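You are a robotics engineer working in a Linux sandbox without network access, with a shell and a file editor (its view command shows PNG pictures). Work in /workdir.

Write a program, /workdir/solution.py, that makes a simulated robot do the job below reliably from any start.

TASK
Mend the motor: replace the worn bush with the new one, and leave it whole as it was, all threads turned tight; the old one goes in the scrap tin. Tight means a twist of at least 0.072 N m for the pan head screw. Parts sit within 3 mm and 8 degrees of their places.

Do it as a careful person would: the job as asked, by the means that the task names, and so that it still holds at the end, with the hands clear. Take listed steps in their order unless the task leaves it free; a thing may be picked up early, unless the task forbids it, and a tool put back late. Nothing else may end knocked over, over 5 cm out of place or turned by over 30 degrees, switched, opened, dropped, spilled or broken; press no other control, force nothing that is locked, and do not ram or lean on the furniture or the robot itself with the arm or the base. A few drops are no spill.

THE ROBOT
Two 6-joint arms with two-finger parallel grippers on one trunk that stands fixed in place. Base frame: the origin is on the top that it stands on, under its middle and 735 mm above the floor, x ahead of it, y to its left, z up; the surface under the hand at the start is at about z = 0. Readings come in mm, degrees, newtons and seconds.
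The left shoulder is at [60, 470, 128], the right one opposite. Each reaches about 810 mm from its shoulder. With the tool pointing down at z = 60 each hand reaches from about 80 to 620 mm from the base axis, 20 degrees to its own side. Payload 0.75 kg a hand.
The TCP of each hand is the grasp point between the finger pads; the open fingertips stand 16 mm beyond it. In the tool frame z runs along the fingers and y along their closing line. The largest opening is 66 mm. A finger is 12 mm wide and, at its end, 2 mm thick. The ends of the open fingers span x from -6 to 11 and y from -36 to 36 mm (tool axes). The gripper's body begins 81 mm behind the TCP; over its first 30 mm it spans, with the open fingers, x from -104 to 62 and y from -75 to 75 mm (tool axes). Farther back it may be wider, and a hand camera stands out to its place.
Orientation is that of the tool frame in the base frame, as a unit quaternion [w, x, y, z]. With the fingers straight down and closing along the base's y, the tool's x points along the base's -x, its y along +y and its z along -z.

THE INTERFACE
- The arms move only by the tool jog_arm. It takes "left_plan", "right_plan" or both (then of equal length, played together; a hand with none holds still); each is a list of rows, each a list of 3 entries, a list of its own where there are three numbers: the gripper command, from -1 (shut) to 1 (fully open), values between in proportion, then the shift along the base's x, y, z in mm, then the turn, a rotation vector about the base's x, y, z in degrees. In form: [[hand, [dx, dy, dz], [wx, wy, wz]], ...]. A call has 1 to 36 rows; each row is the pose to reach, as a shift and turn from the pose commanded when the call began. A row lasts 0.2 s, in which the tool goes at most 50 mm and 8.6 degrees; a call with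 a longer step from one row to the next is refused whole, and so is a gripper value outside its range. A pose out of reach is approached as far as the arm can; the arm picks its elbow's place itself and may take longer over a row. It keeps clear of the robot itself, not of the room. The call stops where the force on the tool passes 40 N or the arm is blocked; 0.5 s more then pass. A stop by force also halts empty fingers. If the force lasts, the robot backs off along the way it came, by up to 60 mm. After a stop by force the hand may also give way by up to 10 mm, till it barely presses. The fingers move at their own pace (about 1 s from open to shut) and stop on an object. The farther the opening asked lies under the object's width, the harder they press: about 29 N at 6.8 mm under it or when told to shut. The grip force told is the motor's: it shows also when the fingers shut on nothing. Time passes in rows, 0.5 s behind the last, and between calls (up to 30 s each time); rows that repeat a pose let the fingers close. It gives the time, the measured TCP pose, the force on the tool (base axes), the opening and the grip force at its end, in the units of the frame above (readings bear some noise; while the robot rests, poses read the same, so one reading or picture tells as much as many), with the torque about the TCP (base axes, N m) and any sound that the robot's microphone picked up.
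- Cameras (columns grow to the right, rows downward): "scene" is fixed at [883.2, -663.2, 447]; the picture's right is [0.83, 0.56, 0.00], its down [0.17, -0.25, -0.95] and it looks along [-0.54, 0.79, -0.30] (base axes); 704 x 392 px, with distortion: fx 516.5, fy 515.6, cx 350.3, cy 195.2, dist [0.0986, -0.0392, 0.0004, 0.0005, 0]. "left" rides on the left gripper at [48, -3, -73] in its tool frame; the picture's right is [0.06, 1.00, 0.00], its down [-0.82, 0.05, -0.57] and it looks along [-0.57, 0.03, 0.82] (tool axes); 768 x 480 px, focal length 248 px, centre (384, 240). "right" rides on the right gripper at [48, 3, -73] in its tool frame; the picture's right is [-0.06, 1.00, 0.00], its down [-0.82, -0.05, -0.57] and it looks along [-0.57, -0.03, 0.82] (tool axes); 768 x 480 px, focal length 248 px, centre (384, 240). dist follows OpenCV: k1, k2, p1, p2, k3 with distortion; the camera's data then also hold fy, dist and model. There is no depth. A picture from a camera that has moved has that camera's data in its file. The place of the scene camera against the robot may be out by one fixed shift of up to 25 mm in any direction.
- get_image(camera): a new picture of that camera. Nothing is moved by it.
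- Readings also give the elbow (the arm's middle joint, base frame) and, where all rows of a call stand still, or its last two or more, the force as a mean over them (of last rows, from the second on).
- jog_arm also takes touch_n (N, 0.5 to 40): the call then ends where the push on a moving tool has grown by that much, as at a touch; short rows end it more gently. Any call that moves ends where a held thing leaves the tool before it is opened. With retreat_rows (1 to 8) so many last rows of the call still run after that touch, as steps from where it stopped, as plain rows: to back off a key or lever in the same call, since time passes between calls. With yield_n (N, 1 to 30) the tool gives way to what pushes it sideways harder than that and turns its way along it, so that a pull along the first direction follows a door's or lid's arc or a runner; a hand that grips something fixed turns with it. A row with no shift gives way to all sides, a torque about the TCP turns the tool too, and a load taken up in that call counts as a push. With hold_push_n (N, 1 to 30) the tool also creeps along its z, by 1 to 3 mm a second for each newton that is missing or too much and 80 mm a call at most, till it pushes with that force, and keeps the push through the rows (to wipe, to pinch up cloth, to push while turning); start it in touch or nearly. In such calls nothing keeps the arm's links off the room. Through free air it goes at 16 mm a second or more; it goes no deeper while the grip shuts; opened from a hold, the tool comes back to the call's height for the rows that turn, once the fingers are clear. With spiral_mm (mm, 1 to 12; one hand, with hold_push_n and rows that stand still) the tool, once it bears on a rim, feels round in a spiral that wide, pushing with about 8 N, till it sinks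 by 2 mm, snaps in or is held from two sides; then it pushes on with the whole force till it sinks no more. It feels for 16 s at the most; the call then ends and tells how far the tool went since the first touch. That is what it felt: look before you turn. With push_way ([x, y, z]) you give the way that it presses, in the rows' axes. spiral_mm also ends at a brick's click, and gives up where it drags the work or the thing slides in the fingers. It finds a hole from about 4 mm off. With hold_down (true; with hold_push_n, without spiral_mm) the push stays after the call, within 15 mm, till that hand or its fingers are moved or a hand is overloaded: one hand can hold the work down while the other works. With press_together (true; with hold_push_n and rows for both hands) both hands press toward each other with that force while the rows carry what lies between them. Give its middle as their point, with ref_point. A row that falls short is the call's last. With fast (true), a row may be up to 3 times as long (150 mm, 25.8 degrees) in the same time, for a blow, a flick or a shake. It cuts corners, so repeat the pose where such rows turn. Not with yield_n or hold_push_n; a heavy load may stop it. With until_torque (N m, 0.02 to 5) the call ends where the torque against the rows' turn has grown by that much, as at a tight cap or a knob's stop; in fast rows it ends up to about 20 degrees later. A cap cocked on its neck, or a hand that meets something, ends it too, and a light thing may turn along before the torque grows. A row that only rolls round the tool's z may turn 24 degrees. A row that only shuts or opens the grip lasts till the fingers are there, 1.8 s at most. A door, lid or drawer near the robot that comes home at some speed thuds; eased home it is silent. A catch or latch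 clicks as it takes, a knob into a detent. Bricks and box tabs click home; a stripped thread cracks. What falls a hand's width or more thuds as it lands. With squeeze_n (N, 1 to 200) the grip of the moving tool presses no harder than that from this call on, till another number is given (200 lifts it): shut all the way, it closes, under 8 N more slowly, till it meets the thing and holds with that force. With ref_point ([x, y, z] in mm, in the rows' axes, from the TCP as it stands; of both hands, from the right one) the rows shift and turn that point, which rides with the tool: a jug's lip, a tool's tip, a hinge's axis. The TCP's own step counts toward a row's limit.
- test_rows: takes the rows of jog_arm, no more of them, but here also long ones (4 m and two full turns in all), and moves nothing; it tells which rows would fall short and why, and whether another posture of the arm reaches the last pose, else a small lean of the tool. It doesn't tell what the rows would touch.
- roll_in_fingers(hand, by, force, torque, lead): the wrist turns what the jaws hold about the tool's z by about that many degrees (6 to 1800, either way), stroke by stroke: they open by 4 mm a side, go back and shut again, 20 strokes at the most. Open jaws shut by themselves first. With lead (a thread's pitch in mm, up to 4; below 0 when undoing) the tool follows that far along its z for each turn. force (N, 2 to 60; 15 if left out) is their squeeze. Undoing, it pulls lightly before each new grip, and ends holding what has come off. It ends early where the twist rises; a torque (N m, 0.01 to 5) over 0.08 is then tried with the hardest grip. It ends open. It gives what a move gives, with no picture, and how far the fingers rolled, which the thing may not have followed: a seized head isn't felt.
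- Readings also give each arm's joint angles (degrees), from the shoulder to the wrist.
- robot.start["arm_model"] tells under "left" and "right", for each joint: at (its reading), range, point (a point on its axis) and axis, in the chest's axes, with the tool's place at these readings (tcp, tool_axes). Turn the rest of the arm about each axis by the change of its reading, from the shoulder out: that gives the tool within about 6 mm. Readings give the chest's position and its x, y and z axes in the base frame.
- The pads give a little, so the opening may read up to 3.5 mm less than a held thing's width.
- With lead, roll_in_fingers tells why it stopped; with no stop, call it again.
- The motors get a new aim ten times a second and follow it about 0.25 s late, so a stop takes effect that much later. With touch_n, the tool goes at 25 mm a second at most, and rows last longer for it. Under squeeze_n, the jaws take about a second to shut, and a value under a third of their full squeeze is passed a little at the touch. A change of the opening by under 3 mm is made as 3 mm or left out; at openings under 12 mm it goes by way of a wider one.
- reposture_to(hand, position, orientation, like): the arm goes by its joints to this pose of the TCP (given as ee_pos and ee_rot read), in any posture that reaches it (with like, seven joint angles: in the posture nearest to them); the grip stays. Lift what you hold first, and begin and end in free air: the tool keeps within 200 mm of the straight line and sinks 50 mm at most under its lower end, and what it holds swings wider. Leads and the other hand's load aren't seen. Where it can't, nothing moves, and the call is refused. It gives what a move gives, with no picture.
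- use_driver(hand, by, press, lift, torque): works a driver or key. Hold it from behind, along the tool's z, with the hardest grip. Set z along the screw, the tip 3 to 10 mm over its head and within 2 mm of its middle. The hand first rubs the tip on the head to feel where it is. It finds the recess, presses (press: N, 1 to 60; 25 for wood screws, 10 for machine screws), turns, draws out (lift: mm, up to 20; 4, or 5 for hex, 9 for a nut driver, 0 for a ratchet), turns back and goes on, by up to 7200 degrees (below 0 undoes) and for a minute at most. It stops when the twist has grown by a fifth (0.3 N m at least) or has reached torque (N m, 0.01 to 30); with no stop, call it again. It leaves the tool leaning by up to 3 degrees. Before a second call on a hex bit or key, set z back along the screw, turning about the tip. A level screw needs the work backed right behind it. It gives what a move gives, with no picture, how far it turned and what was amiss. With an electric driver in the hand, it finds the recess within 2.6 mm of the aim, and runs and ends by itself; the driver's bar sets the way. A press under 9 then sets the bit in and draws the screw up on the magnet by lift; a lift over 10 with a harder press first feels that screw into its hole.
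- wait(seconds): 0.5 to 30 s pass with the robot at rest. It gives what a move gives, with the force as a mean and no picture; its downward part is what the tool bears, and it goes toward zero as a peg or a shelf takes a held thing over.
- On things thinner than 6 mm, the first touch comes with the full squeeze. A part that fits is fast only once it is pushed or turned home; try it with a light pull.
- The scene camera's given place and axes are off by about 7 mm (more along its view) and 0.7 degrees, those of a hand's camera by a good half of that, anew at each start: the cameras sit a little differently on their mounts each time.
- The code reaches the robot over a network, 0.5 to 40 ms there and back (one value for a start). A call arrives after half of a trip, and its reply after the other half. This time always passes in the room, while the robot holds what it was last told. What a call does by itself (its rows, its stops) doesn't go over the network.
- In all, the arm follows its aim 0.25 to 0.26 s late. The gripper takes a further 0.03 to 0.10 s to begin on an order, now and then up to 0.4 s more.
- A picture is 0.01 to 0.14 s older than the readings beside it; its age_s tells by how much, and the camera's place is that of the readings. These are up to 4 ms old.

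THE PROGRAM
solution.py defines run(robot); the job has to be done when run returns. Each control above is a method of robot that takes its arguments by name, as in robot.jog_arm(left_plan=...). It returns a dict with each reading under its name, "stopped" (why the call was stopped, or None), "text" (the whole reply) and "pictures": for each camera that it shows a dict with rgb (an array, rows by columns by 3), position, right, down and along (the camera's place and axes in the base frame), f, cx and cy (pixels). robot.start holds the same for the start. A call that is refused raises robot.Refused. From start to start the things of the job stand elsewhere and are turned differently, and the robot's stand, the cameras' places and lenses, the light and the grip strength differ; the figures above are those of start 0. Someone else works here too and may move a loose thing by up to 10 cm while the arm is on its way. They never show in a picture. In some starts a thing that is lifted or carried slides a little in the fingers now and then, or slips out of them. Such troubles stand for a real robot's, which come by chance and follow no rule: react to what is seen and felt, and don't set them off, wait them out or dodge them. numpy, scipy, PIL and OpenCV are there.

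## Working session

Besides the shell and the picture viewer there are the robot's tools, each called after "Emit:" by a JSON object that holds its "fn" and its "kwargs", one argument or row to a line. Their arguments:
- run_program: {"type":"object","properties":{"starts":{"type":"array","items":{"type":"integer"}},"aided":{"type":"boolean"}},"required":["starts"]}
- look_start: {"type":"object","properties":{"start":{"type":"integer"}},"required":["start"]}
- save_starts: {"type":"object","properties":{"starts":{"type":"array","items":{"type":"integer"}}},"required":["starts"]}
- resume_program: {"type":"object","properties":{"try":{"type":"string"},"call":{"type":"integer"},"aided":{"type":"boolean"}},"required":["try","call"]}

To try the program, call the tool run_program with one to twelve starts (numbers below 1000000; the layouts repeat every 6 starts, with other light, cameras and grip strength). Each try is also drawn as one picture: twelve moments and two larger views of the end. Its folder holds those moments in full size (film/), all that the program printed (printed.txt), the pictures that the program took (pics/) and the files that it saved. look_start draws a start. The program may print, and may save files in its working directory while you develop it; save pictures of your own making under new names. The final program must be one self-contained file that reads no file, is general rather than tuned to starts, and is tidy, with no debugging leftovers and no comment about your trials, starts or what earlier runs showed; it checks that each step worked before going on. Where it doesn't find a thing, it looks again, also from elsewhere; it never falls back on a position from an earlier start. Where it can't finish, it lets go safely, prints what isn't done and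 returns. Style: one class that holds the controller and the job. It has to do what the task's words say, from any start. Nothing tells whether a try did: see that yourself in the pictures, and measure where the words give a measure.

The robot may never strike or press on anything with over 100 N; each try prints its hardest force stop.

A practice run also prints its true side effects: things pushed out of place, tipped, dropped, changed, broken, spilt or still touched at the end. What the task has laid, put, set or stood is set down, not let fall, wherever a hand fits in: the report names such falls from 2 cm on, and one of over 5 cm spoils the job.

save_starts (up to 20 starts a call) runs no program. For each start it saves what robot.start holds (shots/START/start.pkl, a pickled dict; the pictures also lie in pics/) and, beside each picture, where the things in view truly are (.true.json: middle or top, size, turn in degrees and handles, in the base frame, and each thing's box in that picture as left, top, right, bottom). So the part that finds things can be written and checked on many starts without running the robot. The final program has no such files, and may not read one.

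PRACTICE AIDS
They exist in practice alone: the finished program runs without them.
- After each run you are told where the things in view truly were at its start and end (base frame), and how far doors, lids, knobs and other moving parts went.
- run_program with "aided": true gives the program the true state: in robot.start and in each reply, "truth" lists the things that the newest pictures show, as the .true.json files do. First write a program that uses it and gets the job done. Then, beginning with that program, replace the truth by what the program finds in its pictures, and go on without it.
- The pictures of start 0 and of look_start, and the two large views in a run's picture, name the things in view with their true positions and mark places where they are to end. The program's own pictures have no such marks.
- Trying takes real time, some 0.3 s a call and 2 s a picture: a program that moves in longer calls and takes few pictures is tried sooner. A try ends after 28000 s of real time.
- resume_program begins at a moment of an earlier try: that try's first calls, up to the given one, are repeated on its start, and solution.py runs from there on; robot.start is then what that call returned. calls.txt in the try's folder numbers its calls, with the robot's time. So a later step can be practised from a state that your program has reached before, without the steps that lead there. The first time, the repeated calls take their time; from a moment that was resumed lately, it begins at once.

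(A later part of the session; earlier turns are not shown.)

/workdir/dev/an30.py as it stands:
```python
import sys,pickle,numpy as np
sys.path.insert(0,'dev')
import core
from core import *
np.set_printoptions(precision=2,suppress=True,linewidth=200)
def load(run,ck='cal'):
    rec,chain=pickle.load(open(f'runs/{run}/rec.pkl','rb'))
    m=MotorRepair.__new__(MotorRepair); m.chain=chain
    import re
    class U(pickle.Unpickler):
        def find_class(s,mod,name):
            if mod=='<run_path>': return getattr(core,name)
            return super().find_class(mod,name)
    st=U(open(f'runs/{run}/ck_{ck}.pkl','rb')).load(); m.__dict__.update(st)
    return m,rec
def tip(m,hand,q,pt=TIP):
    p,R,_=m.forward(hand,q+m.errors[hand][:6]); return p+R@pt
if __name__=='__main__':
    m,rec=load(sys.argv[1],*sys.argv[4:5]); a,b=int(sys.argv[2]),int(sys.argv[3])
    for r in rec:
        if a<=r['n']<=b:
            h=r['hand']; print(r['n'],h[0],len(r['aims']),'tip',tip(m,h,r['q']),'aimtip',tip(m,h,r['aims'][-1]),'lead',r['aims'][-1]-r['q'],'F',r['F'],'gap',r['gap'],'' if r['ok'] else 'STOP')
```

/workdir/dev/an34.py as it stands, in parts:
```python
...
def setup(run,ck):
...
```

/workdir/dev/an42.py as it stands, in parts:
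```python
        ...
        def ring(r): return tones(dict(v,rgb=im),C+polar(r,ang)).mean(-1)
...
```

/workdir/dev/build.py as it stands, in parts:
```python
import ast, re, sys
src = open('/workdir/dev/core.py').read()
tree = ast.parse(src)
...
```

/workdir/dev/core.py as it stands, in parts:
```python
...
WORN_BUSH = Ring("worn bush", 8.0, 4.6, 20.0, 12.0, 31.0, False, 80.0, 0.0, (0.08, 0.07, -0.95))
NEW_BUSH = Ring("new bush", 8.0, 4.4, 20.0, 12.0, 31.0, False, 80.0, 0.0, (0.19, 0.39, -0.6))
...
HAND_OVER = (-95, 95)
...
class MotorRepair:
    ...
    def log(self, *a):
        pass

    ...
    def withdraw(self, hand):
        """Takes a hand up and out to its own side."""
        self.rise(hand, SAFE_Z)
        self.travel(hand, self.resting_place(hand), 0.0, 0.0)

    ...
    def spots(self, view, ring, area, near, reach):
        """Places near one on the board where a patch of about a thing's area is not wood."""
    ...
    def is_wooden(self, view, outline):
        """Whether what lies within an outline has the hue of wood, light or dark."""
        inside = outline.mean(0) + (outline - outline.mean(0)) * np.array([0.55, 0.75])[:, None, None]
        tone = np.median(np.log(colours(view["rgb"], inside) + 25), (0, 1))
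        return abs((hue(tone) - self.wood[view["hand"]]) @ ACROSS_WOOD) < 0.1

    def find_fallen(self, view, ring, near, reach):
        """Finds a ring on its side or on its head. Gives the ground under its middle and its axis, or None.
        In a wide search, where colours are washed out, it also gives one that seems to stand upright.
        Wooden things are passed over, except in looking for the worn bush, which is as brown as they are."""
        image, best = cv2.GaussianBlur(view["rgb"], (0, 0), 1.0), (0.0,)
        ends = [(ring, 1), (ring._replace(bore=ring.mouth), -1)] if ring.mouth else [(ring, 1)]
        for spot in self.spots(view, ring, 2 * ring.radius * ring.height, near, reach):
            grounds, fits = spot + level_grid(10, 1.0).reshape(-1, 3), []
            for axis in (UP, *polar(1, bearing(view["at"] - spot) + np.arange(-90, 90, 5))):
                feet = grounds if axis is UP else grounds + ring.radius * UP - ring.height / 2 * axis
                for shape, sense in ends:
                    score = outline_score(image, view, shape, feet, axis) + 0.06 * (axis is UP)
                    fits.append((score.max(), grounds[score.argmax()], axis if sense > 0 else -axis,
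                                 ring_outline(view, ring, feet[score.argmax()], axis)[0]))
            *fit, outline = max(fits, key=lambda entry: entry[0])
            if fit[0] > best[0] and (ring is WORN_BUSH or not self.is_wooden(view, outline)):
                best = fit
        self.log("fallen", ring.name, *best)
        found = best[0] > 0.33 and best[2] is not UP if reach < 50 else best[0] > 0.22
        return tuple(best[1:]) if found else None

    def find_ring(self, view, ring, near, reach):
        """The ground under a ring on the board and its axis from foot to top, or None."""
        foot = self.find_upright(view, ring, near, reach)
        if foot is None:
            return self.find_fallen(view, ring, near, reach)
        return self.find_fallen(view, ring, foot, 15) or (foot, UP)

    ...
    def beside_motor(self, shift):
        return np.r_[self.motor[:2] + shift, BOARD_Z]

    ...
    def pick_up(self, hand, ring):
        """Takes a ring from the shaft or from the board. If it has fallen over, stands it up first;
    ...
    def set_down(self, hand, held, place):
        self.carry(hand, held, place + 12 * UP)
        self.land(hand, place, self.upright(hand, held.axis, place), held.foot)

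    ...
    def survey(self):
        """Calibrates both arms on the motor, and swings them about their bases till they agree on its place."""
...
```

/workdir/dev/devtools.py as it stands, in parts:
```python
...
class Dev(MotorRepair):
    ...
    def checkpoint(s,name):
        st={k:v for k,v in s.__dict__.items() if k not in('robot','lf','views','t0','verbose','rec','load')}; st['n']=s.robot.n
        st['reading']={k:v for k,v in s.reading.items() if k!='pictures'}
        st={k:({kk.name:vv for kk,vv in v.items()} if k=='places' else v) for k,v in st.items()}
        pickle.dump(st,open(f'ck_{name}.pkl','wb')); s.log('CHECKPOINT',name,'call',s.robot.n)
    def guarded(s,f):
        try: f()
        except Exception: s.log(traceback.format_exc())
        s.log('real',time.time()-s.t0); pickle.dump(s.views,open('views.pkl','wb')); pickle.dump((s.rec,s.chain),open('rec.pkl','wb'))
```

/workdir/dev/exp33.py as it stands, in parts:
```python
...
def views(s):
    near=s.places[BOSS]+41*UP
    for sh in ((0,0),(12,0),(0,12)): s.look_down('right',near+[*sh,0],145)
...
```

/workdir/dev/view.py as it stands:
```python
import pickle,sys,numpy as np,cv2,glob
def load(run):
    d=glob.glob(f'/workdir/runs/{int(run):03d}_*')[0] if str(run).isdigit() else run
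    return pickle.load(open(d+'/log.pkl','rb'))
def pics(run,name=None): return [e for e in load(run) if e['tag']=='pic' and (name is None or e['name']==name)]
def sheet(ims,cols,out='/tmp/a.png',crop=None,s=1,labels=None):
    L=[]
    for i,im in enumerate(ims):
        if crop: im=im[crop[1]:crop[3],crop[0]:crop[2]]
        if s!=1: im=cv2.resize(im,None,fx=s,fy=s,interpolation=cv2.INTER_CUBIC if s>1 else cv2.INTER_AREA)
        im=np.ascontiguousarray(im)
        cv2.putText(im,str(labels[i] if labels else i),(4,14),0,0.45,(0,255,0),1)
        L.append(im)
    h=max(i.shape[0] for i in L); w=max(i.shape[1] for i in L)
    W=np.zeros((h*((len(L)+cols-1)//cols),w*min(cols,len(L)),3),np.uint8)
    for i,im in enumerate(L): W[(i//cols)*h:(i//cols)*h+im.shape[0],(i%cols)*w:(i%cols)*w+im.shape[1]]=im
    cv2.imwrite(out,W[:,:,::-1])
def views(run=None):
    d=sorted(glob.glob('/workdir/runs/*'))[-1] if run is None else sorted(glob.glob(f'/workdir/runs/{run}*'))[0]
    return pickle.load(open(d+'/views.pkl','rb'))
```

View /tmp/a.png

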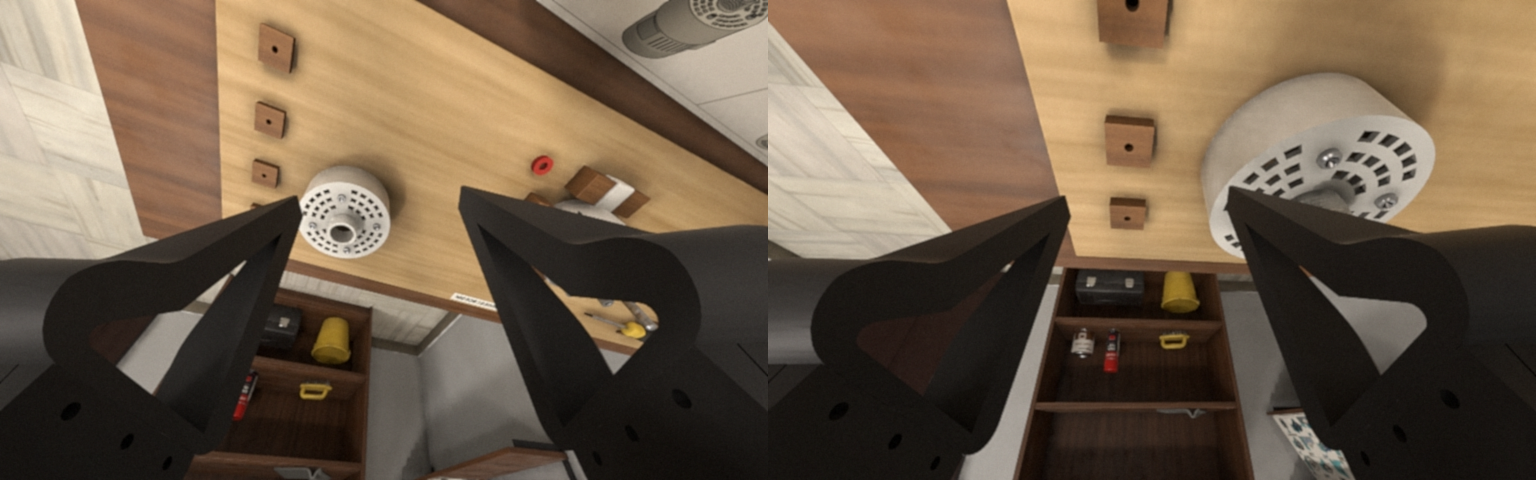

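```bash
cd /workdir; python3 - <<'EOF'
s=open('dev/core.py').read()
s=s.replace("""        Wooden things are passed over, except in looking for the worn bush, which is as brown as they are.\"\"\"""",
"""        The soft rings are about the size of the board's wooden blocks, and are told from them by their colour.\"\"\"""")
s=s.replace("if fit[0] > best[0] and (ring is WORN_BUSH or not self.is_wooden(view, outline)):","if fit[0] > best[0] and not (ring.soft and self.is_wooden(view, outline)):")
open('dev/core.py','w').write(s)
EOF
time python3 /tmp/t3.py; python3 dev/replay.py
```

```text
  067_start159 bush retainer [-0.87 -0.5   0.  ] -> [-0.87 -0.5   0.  ] []
  067_start159 bush retainer [-1.    0.07  0.  ] -> [-1.    0.07  0.  ] []
  067_start159 bush retainer [-0. -0. -1.] -> [-0. -0. -1.] []
  067_start159 bush retainer [-0. -0. -1.] -> [-0. -0. -1.] []
  067_start159 bush retainer [-0. -0. -1.] -> [-0. -0. -1.] []
  067_start159 bush retainer [ 0.99 -0.12 -0.  ] -> [ 0.99 -0.12 -0.  ] []
  067_start159 bush retainer [-1.    0.09  0.  ] -> [-1.    0.09  0.  ] []
067_start159 22 {'oil slinger': [-0.48, -0.47], 'bush retainer': [], 'felt ring': [0.22, 0.22], 'worn bush': [], 'new bush': []}
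  067_start164 bush retainer [ 0.15 -0.99  0.  ] -> [ 0.15 -0.99  0.  ] []
  067_start164 bush retainer [-0.88 -0.48  0.  ] -> [-0.88 -0.48  0.  ] []
  067_start164 bush retainer [-0.99  0.11  0.  ] -> [-0.99  0.11  0.  ] []
067_start164 17 {'oil slinger': [-0.48, -0.48], 'bush retainer': [], 'felt ring': [0.21, 0.2], 'worn bush': [], 'new bush': []}
  061_start105 bush retainer [ 0.96  0.29 -0.  ] -> [ 0.96  0.29 -0.  ] []
  061_start105 bush retainer [-0.99  0.14  0.  ] -> [-0.99  0.13  0.  ] []
  061_start105 bush retainer [-0. -0. -1.] -> [-0. -0. -1.] []
  061_start105 bush retainer [ 1.   -0.09 -0.  ] -> [ 1.   -0.09 -0.  ] []
  061_start105 bush retainer [-1.    0.07  0.  ] -> [-1.    0.07  0.  ] []
061_start105 5 {}
  062_start105 felt ring [-1.    0.06  0.  ] -> [-1.    0.06  0.  ] [0.19]
  062_start105 felt ring [-0.99  0.11  0.  ] -> [-0.99  0.11  0.  ] [0.19]
062_start105 2 {}
  063_start105 worn bush [0.5  0.87 0.  ] -> [-1.    0.09  0.  ] []
  063_start105 new bush [-0.99  0.16  0.  ] -> [-0.99  0.16  0.  ] []
063_start105 3 {'new bush': []}
067_start156 12 {'oil slinger': [-0.45, -0.47], 'bush retainer': [], 'felt ring': [0.22, 0.21], 'worn bush': [], 'new bush': []}
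067_start157 13 {'oil slinger': [-0.48, -0.48], 'bush retainer': [], 'felt ring': [0.21, 0.21], 'worn bush': [], 'new bush': []}
067_start158 12 {'oil slinger': [-0.47, -0.48], 'bush retainer': [], 'felt ring': [0.21, 0.2], 'worn bush': [], 'new bush': []}
067_start160 12 {'oil slinger': [-0.46, -0.49], 'bush retainer': [], 'felt ring': [0.2, 0.21], 'worn bush': [], 'new bush': []}
067_start161 12 {'oil slinger': [-0.45, -0.47], 'bush retainer': [], 'felt ring': [0.21, 0.21], 'worn bush': [], 'new bush': []}
067_start162 13 {'oil slinger': [-0.47, -0.48], 'bush retainer': [], 'felt ring': [0.22, 0.22, 0.19], 'worn bush': [], 'new bush': []}
067_start163 12 {'oil slinger': [-0.49, -0.48], 'bush retainer': [], 'felt ring': [0.21, 0.2], 'worn bush': [], 'new bush': []}
067_start165 12 {'oil slinger': [-0.49, -0.48], 'bush retainer': [], 'felt ring': [0.21, 0.21], 'worn bush': [], 'new bush': []}
[436.32 -47.76 115.    -0.01]
    ring oil slinger [ 375.01 -134.29   12.  ] 0.62 0.93 [ 0.38 -0.04] -0.47 1.0
    fallen oil slinger 0.7 [ 374.64 -134.59   12.  ] [0. 0. 1.]
866 (array([ 375.01, -134.29,   12.  ]), array([0., 0., 1.]))
    ring oil slinger [ 374.8  -133.72   12.  ] 0.6 0.93 [ 0.37 -0.03] -0.47 1.0
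    fallen oil slinger 0.69 [ 374.53 -134.16   12.  ] [0. 0. 1.]
870 (array([ 374.8 , -133.72,   12.  ]), array([0., 0., 1.]))
    ring oil slinger [ 374.72 -134.95   12.  ] 0.55 0.96 [ 0.42 -0.06] -0.5 0.79
    fallen oil slinger 0.64 [ 375.26 -135.28   12.  ] [0. 0. 1.]
874 (array([ 374.72, -134.95,   12.  ]), array([0., 0., 1.]))
    ring oil slinger [ 375.13 -134.76   12.  ] 0.6 0.93 [ 0.37 -0.04] -0.45 1.0
    fallen oil slinger 0.71 [ 375.24 -134.98   12.  ] [0. 0. 1.]
878 (array([ 375.13, -134.76,   12.  ]), array([0., 0., 1.]))
    ring oil slinger [ 375.04 -133.97   12.  ] 0.61 0.98 [ 0.36 -0.07] -0.42 1.0
    fallen oil slinger 0.69 [ 374.8  -134.44   12.  ] [0. 0. 1.]
882 (array([ 375.04, -133.97,   12.  ]), array([0., 0., 1.]))
    fallen oil slinger 0.0
886 None
    fallen oil slinger 0.0
None
18.0 None
[432.83 -54.58 115.    -0.96]
    ring new bush [391.39  17.83  12.  ] 0.69 0.98 [0.15 0.31] -0.36 0.96
    fallen new bush 0.8 [390.87  17.46  12.  ] [0. 0. 1.]
699 (array([391.39,  17.83,  12.  ]), array([0., 0., 1.]))
    ring new bush [391.07  17.49  12.  ] 0.6 0.95 [0.11 0.28] -0.29 0.96
    fallen new bush 0.0
703 (array([391.07,  17.49,  12.  ]), array([0., 0., 1.]))
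    ring new bush [391.79  15.24  12.  ] 0.53 0.8 [0.18 0.3 ] -0.68 0.75
    fallen new bush 0.59 [390.56  17.33  12.  ] [0. 0. 1.]
707 (array([391.79,  15.24,  12.  ]), array([0., 0., 1.]))
None 18.0
real	0m37.610s
user	0m34.686s
sys	0m2.983s
```

```bash
cd /workdir; grep -n "fallen\|view \|ring worn" runs/063_start105/log.txt | head -20; cat mk.sh; cat dev/exp39.py; sed -n 1,60p dev/devtools.py; grep -n "true\|truth" -i runs/063_start105/*.txt | head
```

```text
2:[633 1148s] view 0 right tip [ 484.65 -278.84  117.23] gap 46.9
5:[639 1154s] view 1 right tip [ 480.32 -276.46   61.86] gap 28.6
11:[647 1164s] view 2 right tip [ 504.49 -318.93   94.7 ] gap 46.6
13:[651 1167s] view 3 right tip [ 505.48 -319.79  120.37] gap 46.6
16:[658 1180s] view 4 left tip [344.4   47.85  75.46] gap 66.0
17:[658 1180s] ring worn bush [344.77  46.58  12.  ] 0.63 1.0 [0.1  0.14] -0.98 1.0
20:[667 1188s] view 5 left tip [347.17  43.96  25.27] gap 15.0
26:[675 1198s] view 6 left tip [439.14 140.8   56.6 ] gap 30.9
28:[679 1201s] view 7 left tip [438.76 139.6   76.81] gap 66.0
29:[679 1201s] ring worn bush [436.44 143.92  12.  ] 0.62 1.0 [0.1  0.09] -0.97 1.0
34:[699 1229s] view 8 left tip [441.5  143.72  46.04] gap 30.9
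36:[705 1239s] view 9 left tip [439.97 143.31  74.09] gap 66.0
37:[705 1239s] ring worn bush [439.48 147.14  12.  ] 0.59 0.8 [ 0.01 -0.08] -1.14 1.0
38:[705 1239s] ring worn bush [430.96 149.08  12.  ] 0.53 0.73 [ 0.   -0.02] -0.51 1.0
39:[705 1239s] ring worn bush [424.37 154.04  12.  ] 0.42 0.58 [ 0. -0.] -0.05 1.0
40:[705 1239s] fallen worn bush 0.59 [437.99 145.41  12.  ] [0.5  0.87 0.  ]
58:[732 1274s] view 10 left tip [428.67 152.86 193.61] gap 66.0
71:[732 1274s] fallen new bush 0.61 [487.8  102.28  12.  ] [0. 0. 1.]
72:[736 1278s] view 11 left tip [377.42 213.2  191.42] gap 66.0
75:[740 1282s] view 12 left tip [488.38 104.5   81.  ] gap 66.0
#!/bin/bash
cd /workdir; cat dev/core.py dev/devtools.py dev/$1.py > solution.py; python3 -m py_compile solution.py
def heads(s):
    T=[t for t in s.robot.truth or [] if 'centre' in t]
    cap=[t for t in T if 'end cap' in t['name']]; H=[t for t in T if 'head' in t['name']]
    out=[]
    for a in SCREW_ANGLES:
        h=[t for t in H if abs(wrap(bearing(np.array(t['centre'])-[430,-50,0])-a))<30]
        out.append((h[0]['centre'][2],h[0]['tilt']) if h else None)
    return [(t['centre'],t['tilt']) for t in cap],out
class D2(Dev):
    offs=[]
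    def head_heights(s,hand,cap,empty):
        h=super().head_heights(hand,cap,empty); s.views[-1].update(cap=s.pose(hand,cap.top)[0],capaxes=s.pose(hand)[1]@cap.axes,empty=empty['id'],heights=h[0]); s.log('TRUE',heads(s)); return h
    def screw_tips(s,view,cap):
        t,p=super().screw_tips(view,cap)
        if s.offs:
            o=s.offs.pop(0); t=t+p@np.array(o); s.log('OFFSET',o)
        return t,p
    again=2
    def seat_cap(s,hand,cap):
        ok=super().seat_cap(hand,cap); s.log('SEAT',ok,heads(s))
        if ok and s.again: s.again-=1; return False
        return ok
def T(s,*n):
    return [(t['name'][-8:],t['centre'],t['tilt']) for t in s.robot.truth or [] if any(k in t['name'] for k in n) and 'centre' in t]
NAMES='cal u225 u45 u315 u135 capoff off0 off1 off2 off3 way scrap swap on0 on1 on2 on3 capon t225 t45 t315 t135 end'.split()
def go(s):
    steps=s.steps()
    if not hasattr(s,'step'): s.step=0
    while s.step<len(steps):
        name=NAMES[s.step]; _,f,*a=steps[s.step]; f(*a); s.step+=1; s.checkpoint(name)
        s.log('TRUTH',T(s,'head','cap','customer') if name[0] in 'cute' else T(s,'bush','felt','retainer','slinger','customer'))
RESUME=None
def run(robot):
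    s=D2(robot,RESUME); s.guarded(lambda: go(s))


import pickle, time, traceback, glob
np.set_printoptions(precision=2, suppress=True, linewidth=220)
class Counted:
    def __init__(s, r): s.r=r; s.n=0; s.start=r.start; s.Refused=r.Refused; s.truth=None; s.f=None
    def __getattr__(s, k):
        f=getattr(s.r,k)
        def g(**kw):
            o=f(**kw); s.n+=1
            if o.get('truth'): s.truth=o['truth']
            return o
        return g
class Dev(MotorRepair):
    def __init__(s, robot, resume=None):
        s.lf=open('log.txt','w'); s.snaps=0; s.views=[]; s.rec=[]; s.t0=time.time(); s.verbose=False
        r=Counted(robot)
        if resume:
            st=pickle.load(open(resume,'rb')); r.n=st.pop('n'); s.__dict__.update(st); s.robot=r; s.load={h:None for h in HANDS}; s.places={q:st.get('places',{})[q.name] for q in (SLINGER,FELT,RETAINER,WORN_BUSH,NEW_BUSH,BOSS,SCREW_HEAD) if q.name in st.get('places',{})}
        else: super().__init__(r)
    def log(s,*a):
        if not s.verbose and isinstance(a[0],str) and a[0].startswith('  '): return
        print(f'[{s.robot.n} {s.reading["t"]:.0f}s]',*[round(float(x),2) if isinstance(x,(float,np.floating)) else x for x in a],file=s.lf,flush=True)
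    def note(s,reply):
        o=super().note(reply)
        if 'heard' in reply.get('text',''): s.log('HEARD',reply['text'].partition('heard:')[2].split('\n')[0],reply.get('heard'))
        return o
    def send(s,hand,aims,gaps=None,**o):
        q0=s.joints[hand].copy(); a0=s.aim[hand].copy(); ok=super().send(hand,aims,gaps,**o); r=s.reading
        s.rec.append(dict(hand=hand,q0=q0,a0=a0,aims=np.array(aims),q=s.joints[hand].copy(),F=r[hand+'_ft_force'],M=r[hand+'_moment'],t=r['t'],ok=ok,n=s.robot.n,gap=s.gap(hand))); return ok
    def look(s,hand):
        v=super().look(hand); v['id']=len(s.views)
        s.views.append(dict(v,rgb=v['rgb'].astype(np.uint8),n=s.robot.n,truth=s.robot.truth,motor=None if s.motor is None else s.motor.copy(),errors=s.errors[hand].copy())); s.log('view',v['id'],hand,'tip',v['tcp']+v['tool']@TIP,'gap',v['gap']); return v
    def tr(s,*names):
        T=s.robot.truth
        if isinstance(T,dict): T=T.get('things',T)
        return [(t['name'][-8:],t.get('centre'),t.get('yaw'),t.get('tilt')) for t in (T or []) if any(n in t['name'] for n in names) and 'centre' in t]
    def screw_heads_(s,view,feet,axis):
        s.log('true heads',[(t['centre'],t['tilt']) for t in s.robot.truth or [] if ('head' in t['name'] or 'cap' in t['name']) and 'centre' in t]); return super().screw_heads(view,feet,axis)
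    def st(s,h,tag=''):
        o=s.reading; p,R=s.pose(h)
        s.log(tag,'tip',p,'z',R[:,2],'q',s.joints[h],'F',o[h+'_ft_force'],'M',o[h+'_moment'],'gap',o[h+'_finger_gap'],o[h+'_gripper_force'],o['stopped'] or '')
    def extra(s):
        return ' | '.join(l for l in s.reading['text'].split('\n') if not l.startswith(('left_','right_','t:','chest')))
    def checkpoint(s,name):
        st={k:v for k,v in s.__dict__.items() if k not in('robot','lf','views','t0','verbose','rec','load')}; st['n']=s.robot.n
        st['reading']={k:v for k,v in s.reading.items() if k!='pictures'}
        st={k:({kk.name:vv for kk,vv in v.items()} if k=='places' else v) for k,v in st.items()}
        pickle.dump(st,open(f'ck_{name}.pkl','wb')); s.log('CHECKPOINT',name,'call',s.robot.n)
    def guarded(s,f):
        try: f()
        except Exception: s.log(traceback.format_exc())
        s.log('real',time.time()-s.t0); pickle.dump(s.views,open('views.pkl','wb')); pickle.dump((s.rec,s.chain),open('rec.pkl','wb'))
runs/063_start105/log.txt:56:[726 1269s] TRUTH [('new bush', [480.0, 100.0, 22.0], 90.0, 0), ('retainer', [380.0, -266.0, 27.0], 75.0, 0), ('orn bush', [431.0, 144.0, 20.0], -121.0, 90)]
```

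```bash
cd /workdir; sed -n 1256,1400p dev/core.py
```

```text
    def lay_out(self, hand, ring, shift):
        """Takes a ring to a place on the board, and sees that it stands there."""
        for _ in range(5):
            with suppress(Slipped):
                held = self.pick_up(hand, ring)
                self.set_down(hand, held, self.beside_motor(shift))
                ground, axis = self.locate(hand, ring)
                if axis is UP and np.linalg.norm(ground - self.beside_motor(shift)) < 15:
                    return
        raise Unfinished(f"the {ring.name} could not be laid out")

    def take_off(self, hand, ring):
        self.places[ring] = self.on_shaft(BOARD_Z)
        self.lay_out(hand, ring, LAYOUT[ring])

    def hand_over(self, hand, ring):
        """Moves a ring from the hand's own side of the board to where the other hand reaches it."""
        self.lay_out(hand, ring, HAND_OVER)
        self.withdraw(hand)

    def sight_shaft(self, hand, lean=RING_LEAN, roll=0.0):
        back = unit((self.shoulder[hand] - self.motor[:3]) * [1, 1, 0])
        for short, height in ((0, 20), (15, 20), (30, 20), (0, 40), (45, 35)):
            self.go_over(hand, self.on_shaft(SHAFT_Z + height) + short * back, lean, roll)
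            view = self.look(hand)
            if self.sight_posts(view):
                return view
        raise Unfinished("the open motor was not made out")

    def has_slid(self, view, held):
        expected, axis = view["tcp"] + view["tool"] @ held.foot, view["tool"] @ held.axis
        foot, seen_axis, _ = self.fit_ring(view, held.ring, expected, [2, 2, 0.01, 3, 3], axis)
        top = held.ring.height * (seen_axis - axis) + foot - expected
        self.log("in hand", held.ring.name, foot - expected, top, np.degrees(seen_axis - axis))
        return np.linalg.norm(top) > 2.0

    def slide_on(self, hand, held):
        """Threads a held ring on the shaft and lowers it to its seat. Tells whether the hand got there."""
        ring, axes = held.ring, self.upright(hand, held.axis, self.motor[:3])
        bore = held.foot + ring.lead * held.axis
        view = self.look(hand)
        self.sight_posts(view)
        if self.has_slid(view, held):
            return False
        self.glide(hand, self.on_shaft(SHAFT_Z + 4), axes, bore, step=5, free=False)
        self.settle(hand, self.on_shaft(SHAFT_Z + 3), axes, bore, within=0.5, height=1.5, tries=10)
        if not self.press_down(hand, self.on_shaft(SHAFT_Z - 8), axes, bore, SHAFT_Z - 5, (0.8, 1.2, 1.6, 2.0)):
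            return False
        self.glide(hand, self.on_shaft(ring.seat + 10), axes, held.foot, step=6, free=False)
        return self.press_down(hand, self.on_shaft(ring.seat - 3), axes, held.foot, ring.seat + 2.5, (0.6, 1.0, 1.4))

    def seat(self, hand, held, snaps):
        """Pushes a ring home, lets go and looks whether it sits; the retainer must have snapped in or lie low.
        Tells whether it sits, or has stuck on the way."""
        ring = held.ring
        for _ in range(5):
            if held:
                if not ring.soft:
                    self.push_home(hand)
                self.let_go(hand)
            view = self.sight_shaft(hand)
            if self.height_on_shaft(view, ring) > ring.seat:
                return False
            foot = self.fit_ring(view, ring, self.on_shaft(ring.seat), [0.3, 0.3, 4, 0.01, 0.01])[0]
            self.log("SEATED", ring.name, foot - self.on_shaft(ring.seat), self.snaps - snaps)
            if foot[2] - ring.seat < (1.4 if ring is RETAINER and self.snaps == snaps else 4.5):
                return True
            held = self.take_ring(hand, ring, self.on_shaft(foot[2]))
            if held:
                self.glide(hand, self.on_shaft(ring.seat - 3), None, held.foot, step=2.5, free=False)
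        raise Unfinished(f"the {ring.name} does not go home")

    def put_on(self, hand, ring):
        """Takes a ring from the board and seats it on the shaft. If it won't go on, takes a new grip on the board."""
        for _ in range(6):
            with suppress(Slipped):
                if self.is_at_shaft(ring):
                    self.lay_out(hand, ring, LAYOUT[ring])
                held, snaps = self.pick_up(hand, ring), self.snaps
                self.carry(hand, held, self.on_shaft(CLEAR_Z))
                if not self.slide_on(hand, held):
                    self.log("AGAIN", ring.name)
                    self.glide(hand, self.on_shaft(CLEAR_Z), None, held.foot, step=6, free=False)
                    self.set_down(hand, held, self.beside_motor(LAYOUT[ring]))
                elif self.seat(hand, held, snaps):
                    return
        raise Unfinished(f"the {ring.name} does not go on the shaft")

    def locate_tin(self, hand):
        for view in self.views_round(hand, self.beside_motor((-30, 280))):
            tin = self.find_tin(view)
            if tin is not None:
                return tin
        raise Unfinished("the scrap tin was not found")

    def scrap(self, hand, ring):
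        """Stands a ring in the tin, once the tin's floor is seen below it."""
        for _ in range(5):
            tin = self.locate_tin(hand)
            with suppress(Slipped):
                held = self.pick_up(hand, ring)
                self.carry(hand, held, tin + 40 * UP)
                self.set_down(hand, held, tin if self.tin_is_there(self.look(hand), tin) else self.beside_motor(LAYOUT[ring]))
            if np.linalg.norm((self.places[ring] - tin)[:2]) < min(TIN_SIZE) / 2 - ring.radius:
                return self.withdraw(hand)
        raise Unfinished(f"the {ring.name} could not be put in the tin")

    # ---------------------------------------------------------------- cap

    def cap_in_hand(self, view, cap):
        """Corrects the place and axes of the held cap's top in the tool's frame by its vents."""
        top, axes = view["tcp"] + view["tool"] @ cap.top, view["tool"] @ cap.axes
        found = self.find_cap(view, top[2], top)
        if found is None:
            self.log("cap in hand not seen")
            return cap
        seen = found[1] @ about_z(90 * round(wrap(bearing(axes[:, 0]) - bearing(found[1][:, 0])) / 90))
        self.log("cap in hand", found[0] - top, turn_of(seen @ axes.T), len(found[2]))
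        return Cap(view["tool"].T @ (found[0] - view["tcp"]), view["tool"].T @ seen)

    def cap_yaw(self, hand, place, seen=None):
        """The yaw that the cap has at a place, as it swings with the arm; or the nearest one that fits the axes seen."""
        yaw = self.motor[3] + bearing(place - self.shoulder[hand]) - bearing(self.motor[:3] - self.shoulder[hand])
        return yaw if seen is None else yaw + wrap(bearing(seen[:, 0]) - yaw, 90)

    def grip_cap(self, hand, top, yaw):
        """Grips the cap by its boss. Gives how it is held, or None."""
        if not self.grasp_upright(hand, BOSS, top, self.facing_out(hand, top, CAP_LEAN)):
            return None
        view = self.look(hand)
        return self.cap_in_hand(view, Cap(self.in_tool(hand, top), view["tool"].T @ about_z(yaw)))

    def carry_cap(self, hand, cap, top):
        """Carries the cap over the shaft's height till its top is at a place. Gives the tool's axes there."""
        (origin, first), last = self.pose(hand, cap.top), about_z(self.cap_yaw(hand, top)) @ cap.axes.T
        self.bring(hand, cap.top, [(np.r_[origin[:2], CAP_CLEAR_Z], first), (np.r_[top[:2], CAP_CLEAR_Z], last), (top, last)])
        return last

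    def locate_cap(self, hand):
        """Finds the cap on the board: from close above where it was left, else from higher up and all round.
        Gives its top's middle and its yaw."""
        level = BOARD_Z + CAP_HEIGHT
        near = np.r_[self.places[BOSS][:2], level]
        search = self.views_round(hand, near)
```

```bash
cd /workdir; cat > /tmp/t5.py <<'EOF'
import sys,re; sys.path.insert(0,'/workdir/dev')
from replay import *
import an34, core_v13
m,_=an34.setup('057_start105','way'); m.places={}; m.log=pr
V=pickle.load(open('runs/063_start105/views.pkl','rb'))
v=dict(V[9]); v['rgb']=v['rgb'].astype(np.float32)
for g,reach in ((np.array([437.99,145.41,12]),15),(np.array([436.44,143.92,12]),25),(np.array([440,143,12.]),25)):
    print(m.spots(v,WORN_BUSH,320,g,reach))
    print('new',m.find_fallen(v,WORN_BUSH,g,reach))
    print('old',core_v13.MotorRepair.find_fallen(m,v,WORN_BUSH,g,reach))
print(m.find_ring(v,WORN_BUSH,np.array([436.44,143.92,12]),25))
cv2.imwrite('/tmp/a.png',cv2.resize(V[9]['rgb'][60:300,240:560,::-1],None,fx=3,fy=3))
EOF
python3 /tmp/t5.py; sed -n 36,57p runs/063_start105/log.txt | cut -c1-200
```

```text
[[437.65 146.36  12.  ]]
    fallen worn bush 0.61 [439.65 144.36  12.  ] [-1.    0.09  0.  ]
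new (array([439.65, 144.36,  12.  ]), array([-1.  ,  0.09,  0.  ]))
    fallen worn bush 0.61 [439.65 144.36  12.  ] [-1.    0.09  0.  ]
old (array([439.65, 144.36,  12.  ]), array([-1.  ,  0.09,  0.  ]))
[[437.67 146.31  12.  ]]
    fallen worn bush 0.61 [439.67 144.31  12.  ] [-1.    0.09  0.  ]
new (array([439.67, 144.31,  12.  ]), array([-1.  ,  0.09,  0.  ]))
    fallen worn bush 0.61 [439.67 144.31  12.  ] [-1.    0.09  0.  ]
old (array([439.67, 144.31,  12.  ]), array([-1.  ,  0.09,  0.  ]))
[[437.62 146.4   12.  ]]
    fallen worn bush 0.61 [439.62 144.4   12.  ] [-1.    0.09  0.  ]
new (array([439.62, 144.4 ,  12.  ]), array([-1.  ,  0.09,  0.  ]))
    fallen worn bush 0.61 [439.62 144.4   12.  ] [-1.    0.09  0.  ]
old (array([439.62, 144.4 ,  12.  ]), array([-1.  ,  0.09,  0.  ]))
    ring worn bush [439.46 146.6   12.  ] 0.4 0.75 [ 0.01 -0.06] -1.11 1.0
    fallen worn bush 0.63 [439.8  144.34  12.  ] [-1.    0.09  0.  ]
(array([439.8 , 144.34,  12.  ]), array([-1.  ,  0.09,  0.  ]))
[705 1239s] view 9 left tip [439.97 143.31  74.09] gap 66.0
[705 1239s] ring worn bush [439.48 147.14  12.  ] 0.59 0.8 [ 0.01 -0.08] -1.14 1.0
[705 1239s] ring worn bush [430.96 149.08  12.  ] 0.53 0.73 [ 0.   -0.02] -0.51 1.0
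[705 1239s] ring worn bush [424.37 154.04  12.  ] 0.42 0.58 [ 0. -0.] -0.05 1.0
[705 1239s] fallen worn bush 0.59 [437.99 145.41  12.  ] [0.5  0.87 0.  ]
[710 1247s] settled 1 [-1.69 -0.93  0.46  0.01  0.03  0.01]
[711 1248s] settled 0 [-0.08 -0.83  0.05 -0.06  0.13 -0.14]
[712 1249s] GRASP MISSED worn bush 19.7
[718 1256s] brought [ 0.68  0.87 -1.34]
[719 1258s] .scrap('left',WORN_BUSH)))
                                                    ~~~~~^^^^^^^^^^^^^^^^^^^^^^^^^^^^^^^^
  File "solution.py", line 1803, in shove
    s.grasp(h,ring,g+2*UP,19,s.attitude(h,g,*grip)); p=np.r_[xy,14.]; s.go_over(h,p+40*UP,12,roll); s.land(h,p,s.attitude(h,p,12,roll),PAD)
                                                                                                    ~~~~~~^^^^^^^^^^^^^^^^^^^^^^^^^^^^^^^^^
  File "solution.py", line 1025, in land
    self.log("set down", self.load[hand].name, self.pose(hand, point)[0] - place, self.reading[hand + "_ft_force"])
                         ^^^^^^^^^^^^^^^^^^^^
AttributeError: 'NoneType' object has no attribute 'name'

[726 1269s] CHECKPOINT worn call 726
[726 1269s] TRUTH [('new bush', [480.0, 100.0, 22.0], 90.0, 0), ('retainer', [380.0, -266.0, 27.0], 75.0, 0), ('orn bush', [431.0, 144.0, 20.0], -121.0, 90)]
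[726 1269s] ===== new
```

View /tmp/a.png

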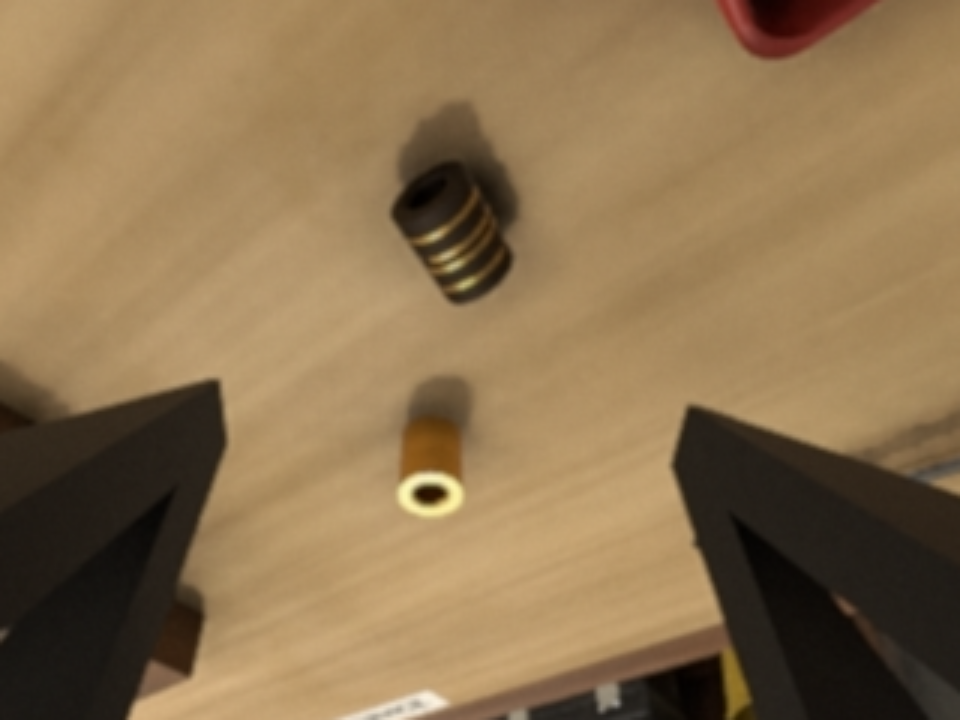

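```bash
cd /workdir; grep -n "def steps" -B2 -A70 dev/core.py; grep -n "def withdraw" -A16 dev/core.py; grep -n "def go_over" -A22 dev/core.py;  grep -n "def must_keep_high" -A14 dev/core.py; grep -n "def poise" -A22 dev/core.py
```

```text
1779-    # ---------------------------------------------------------------- the job
1780-
1781:    def steps(self):
1782-        """The job in its order: what each step is called, its method and its arguments."""
1783-        screws = list(enumerate(SCREW_ANGLES, 1))
1784-        return [
1785-            ("find the motor", self.survey),
1786-            *((f"undo screw {number}", self.undo_screw, "right", angle) for number, angle in screws),
1787-            ("take the cap off", self.take_cap_off, "right"),
1788-            *((f"take the {ring.name} off", self.take_off, "right", ring) for ring in (SLINGER, RETAINER, FELT, WORN_BUSH)),
1789-            ("make way for the left hand", self.withdraw, "right"),
1790-            ("put the worn bush in the scrap tin", self.scrap, "left", WORN_BUSH),
1791-            ("fetch the new bush", self.hand_over, "left", NEW_BUSH),
1792-            *((f"put the {ring.name} on", self.put_on, "right", ring) for ring in (NEW_BUSH, FELT, RETAINER, SLINGER)),
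1793-            ("put the cap on", self.put_cap_on, "right", "left"),
1794-            *((f"tighten screw {number}", self.tighten_screw, "right", angle) for number, angle in screws),
1795-            ("take the hand away", self.withdraw, "right")]
1796-
1797-    def stand_down(self, hand):
1798-        """Lowers what a hand holds till it bears on something, lets go of it and withdraws."""
1799-        try:
1800-            if self.load[hand]:
1801-                place, lean = self.pose(hand)[0], self.lean_and_roll(hand)[0]
1802-                for z in np.arange(place[2] - 6, BOARD_Z - 6, -6):
1803-                    self.travel(hand, np.r_[place[:2], z], lean, step=3, free=False)
1804-                    if self.pose(hand)[0][2] > z + 7:
1805-                        break
1806-            self.let_go(hand, self.gap(hand) + 10)
1807-            self.withdraw(hand)
1808-        except (Unfinished, self.robot.Refused) as reason:
1809-            print(f"The {hand} hand is not clear: {reason}.")
1810-
1811-    def mend(self):
1812-        steps = self.steps()
1813-        for done, (_, method, *arguments) in enumerate(steps):
1814-            try:
1815-                method(*arguments)
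1816-            except (Unfinished, self.robot.Refused) as reason:
1817-                for hand in HANDS:
1818-                    self.stand_down(hand)
1819-                print(f"Stopped: {reason}. Not done: {'; '.join(step[0] for step in steps[done:])}.")
1820-                return
1821-        print("The new bush is in, the motor is whole with its screws tight, and the worn bush is in the scrap tin.")
1822-
1823-
1824-def run(robot):
1825-    MotorRepair(robot).mend()
496:    def withdraw(self, hand):
497-        """Takes a hand up and out to its own side."""
498-        self.rise(hand, SAFE_Z)
499-        self.travel(hand, self.resting_place(hand), 0.0, 0.0)
500-
501-    def settle(self, hand, place, axes, point=TIP, within=0.4, height=0.8, angle=2.0, tries=14):
502-        """Taps the sticking joints along till a point of the tool rests at a place. Tells whether it does."""
503-        scale, known = 1 / np.array([within, within, height, angle, angle, angle]), self.band_shift[hand].copy()
504-        for attempt in range(tries + 1):
505-            before = self.joints[hand]
506-            position, now_axes, jacobian = self.forward(hand, before + self.errors[hand][:6])
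507-            arm = now_axes @ point
508-            miss = np.r_[place - position - arm, turn_of(axes @ now_axes.T)] * scale
509-            self.log("  settle", miss / scale)
510-            if max(np.linalg.norm(miss[:2]), abs(miss[2]), np.linalg.norm(miss[3:])) < 1:
511-                self.log("settled", attempt, miss / scale)
512-                return True
480:    def go_over(self, hand, place, lean, roll=0.0):
481-        """Takes the fingertips up, across and down to a place, high enough to clear what they pass."""
482-        height = SAFE_Z if self.must_keep_high(hand, place) else LOW_Z
483-        if np.linalg.norm((place - self.pose(hand)[0])[:2]) > 20 or abs(self.lean_and_roll(hand)[1] - roll) > 20:
484-            self.rise(hand, height, step=25.0)
485-            self.travel(hand, np.r_[place[:2], max(height, place[2])], lean, roll)
486-        self.travel(hand, place, lean, roll)
487-
488-    def poise(self, hand, place, axes):
489-        """Takes the fingertips well above a place, and only there slants the tool to these axes."""
490-        self.go_over(hand, place + 65 * UP, 12.0, bearing(self.attitude(hand, place).T @ axes[:, 0]))
491-        self.glide(hand, place + 45 * UP, axes)
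492-
493-    def resting_place(self, hand):
494-        return np.array([400.0, 330.0 * np.sign(self.shoulder[hand][1]), 230.0])
495-
496-    def withdraw(self, hand):
497-        """Takes a hand up and out to its own side."""
498-        self.rise(hand, SAFE_Z)
499-        self.travel(hand, self.resting_place(hand), 0.0, 0.0)
500-
501-    def settle(self, hand, place, axes, point=TIP, within=0.4, height=0.8, angle=2.0, tries=14):
502-        """Taps the sticking joints along till a point of the tool rests at a place. Tells whether it does."""
475:    def must_keep_high(self, hand, place):
476-        """Whether the way to a place leads past the motor or over the parts that are laid out."""
477-        way = np.linspace(self.pose(hand)[0], place, 20)
478-        return hand == "right" or np.linalg.norm(way[:, :2] - self.motor[:2], axis=1).min() < 115
479-
480-    def go_over(self, hand, place, lean, roll=0.0):
481-        """Takes the fingertips up, across and down to a place, high enough to clear what they pass."""
482-        height = SAFE_Z if self.must_keep_high(hand, place) else LOW_Z
483-        if np.linalg.norm((place - self.pose(hand)[0])[:2]) > 20 or abs(self.lean_and_roll(hand)[1] - roll) > 20:
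484-            self.rise(hand, height, step=25.0)
485-            self.travel(hand, np.r_[place[:2], max(height, place[2])], lean, roll)
486-        self.travel(hand, place, lean, roll)
487-
488-    def poise(self, hand, place, axes):
489-        """Takes the fingertips well above a place, and only there slants the tool to these axes."""
488:    def poise(self, hand, place, axes):
489-        """Takes the fingertips well above a place, and only there slants the tool to these axes."""
490-        self.go_over(hand, place + 65 * UP, 12.0, bearing(self.attitude(hand, place).T @ axes[:, 0]))
491-        self.glide(hand, place + 45 * UP, axes)
492-
493-    def resting_place(self, hand):
494-        return np.array([400.0, 330.0 * np.sign(self.shoulder[hand][1]), 230.0])
495-
496-    def withdraw(self, hand):
497-        """Takes a hand up and out to its own side."""
498-        self.rise(hand, SAFE_Z)
499-        self.travel(hand, self.resting_place(hand), 0.0, 0.0)
500-
501-    def settle(self, hand, place, axes, point=TIP, within=0.4, height=0.8, angle=2.0, tries=14):
502-        """Taps the sticking joints along till a point of the tool rests at a place. Tells whether it does."""
503-        scale, known = 1 / np.array([within, within, height, angle, angle, angle]), self.band_shift[hand].copy()
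504-        for attempt in range(tries + 1):
505-            before = self.joints[hand]
506-            position, now_axes, jacobian = self.forward(hand, before + self.errors[hand][:6])
507-            arm = now_axes @ point
508-            miss = np.r_[place - position - arm, turn_of(axes @ now_axes.T)] * scale
509-            self.log("  settle", miss / scale)
510-            if max(np.linalg.norm(miss[:2]), abs(miss[2]), np.linalg.norm(miss[3:])) < 1:
```

```bash
cd /workdir; cat > dev/exp40.py <<'EOF'
class D2(Dev):
    blind=None
    def search_ring(s,hand,ring,middle):
        s.searching=True
        try: return super().search_ring(hand,ring,middle)
        finally: s.searching=False
    def find_ring(s,view,ring,near,reach):
        if reach>50 and view['hand']==s.blind: return None
        return super().find_ring(view,ring,near,reach)
def T(s,*n):
    return [(t['name'][-8:],t['centre'],t['tilt']) for t in s.robot.truth or [] if any(k in t['name'] for k in n) and 'centre' in t]
def move(s,hand,shift,believed,blind=None):
    s.log('=====',hand,shift,believed,blind)
    s.blind=blind
    held=s.pick_up(hand,NEW_BUSH); s.blind=None
    s.log('PICKED',s.places[NEW_BUSH],T(s,'new bush','customer'))
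    s.set_down(hand,held,s.beside_motor(shift)); s.log('PUT',s.beside_motor(shift))
    if believed is None: del s.places[NEW_BUSH]
    else: s.places[NEW_BUSH]=s.beside_motor(believed)
def go(s):
    s.survey(); s.checkpoint('cal')
    k=int(round(s.robot.start['left_ee_pos'][0]*10))%2
    s.log('variant',k)
    if k==0:
        move(s,'left',(-45,72),None)
        move(s,'left',(50,72),None,None)
        move(s,'left',(-50,80),None,None)
        move(s,'left',HAND_OVER,HAND_OVER,'left'); s.withdraw('left')
        move(s,'right',(-62,-86),(-55,-150))
        move(s,'right',(55,-85),(20,-150))
        move(s,'right',(-55,-150),(-55,-150),'right')
    else:
        move(s,'left',(-45,72),HAND_OVER); s.withdraw('left')
        move(s,'right',(-55,-80),(-55,-150))
        move(s,'right',(-95,-45),(-55,-150),'right')
        move(s,'right',(-55,-150),(-55,-150))
    s.withdraw('right')
def run(robot):
    s=D2(robot,None); s.guarded(lambda: go(s))
EOF
./mk.sh exp40
```

```text
(no output)
```

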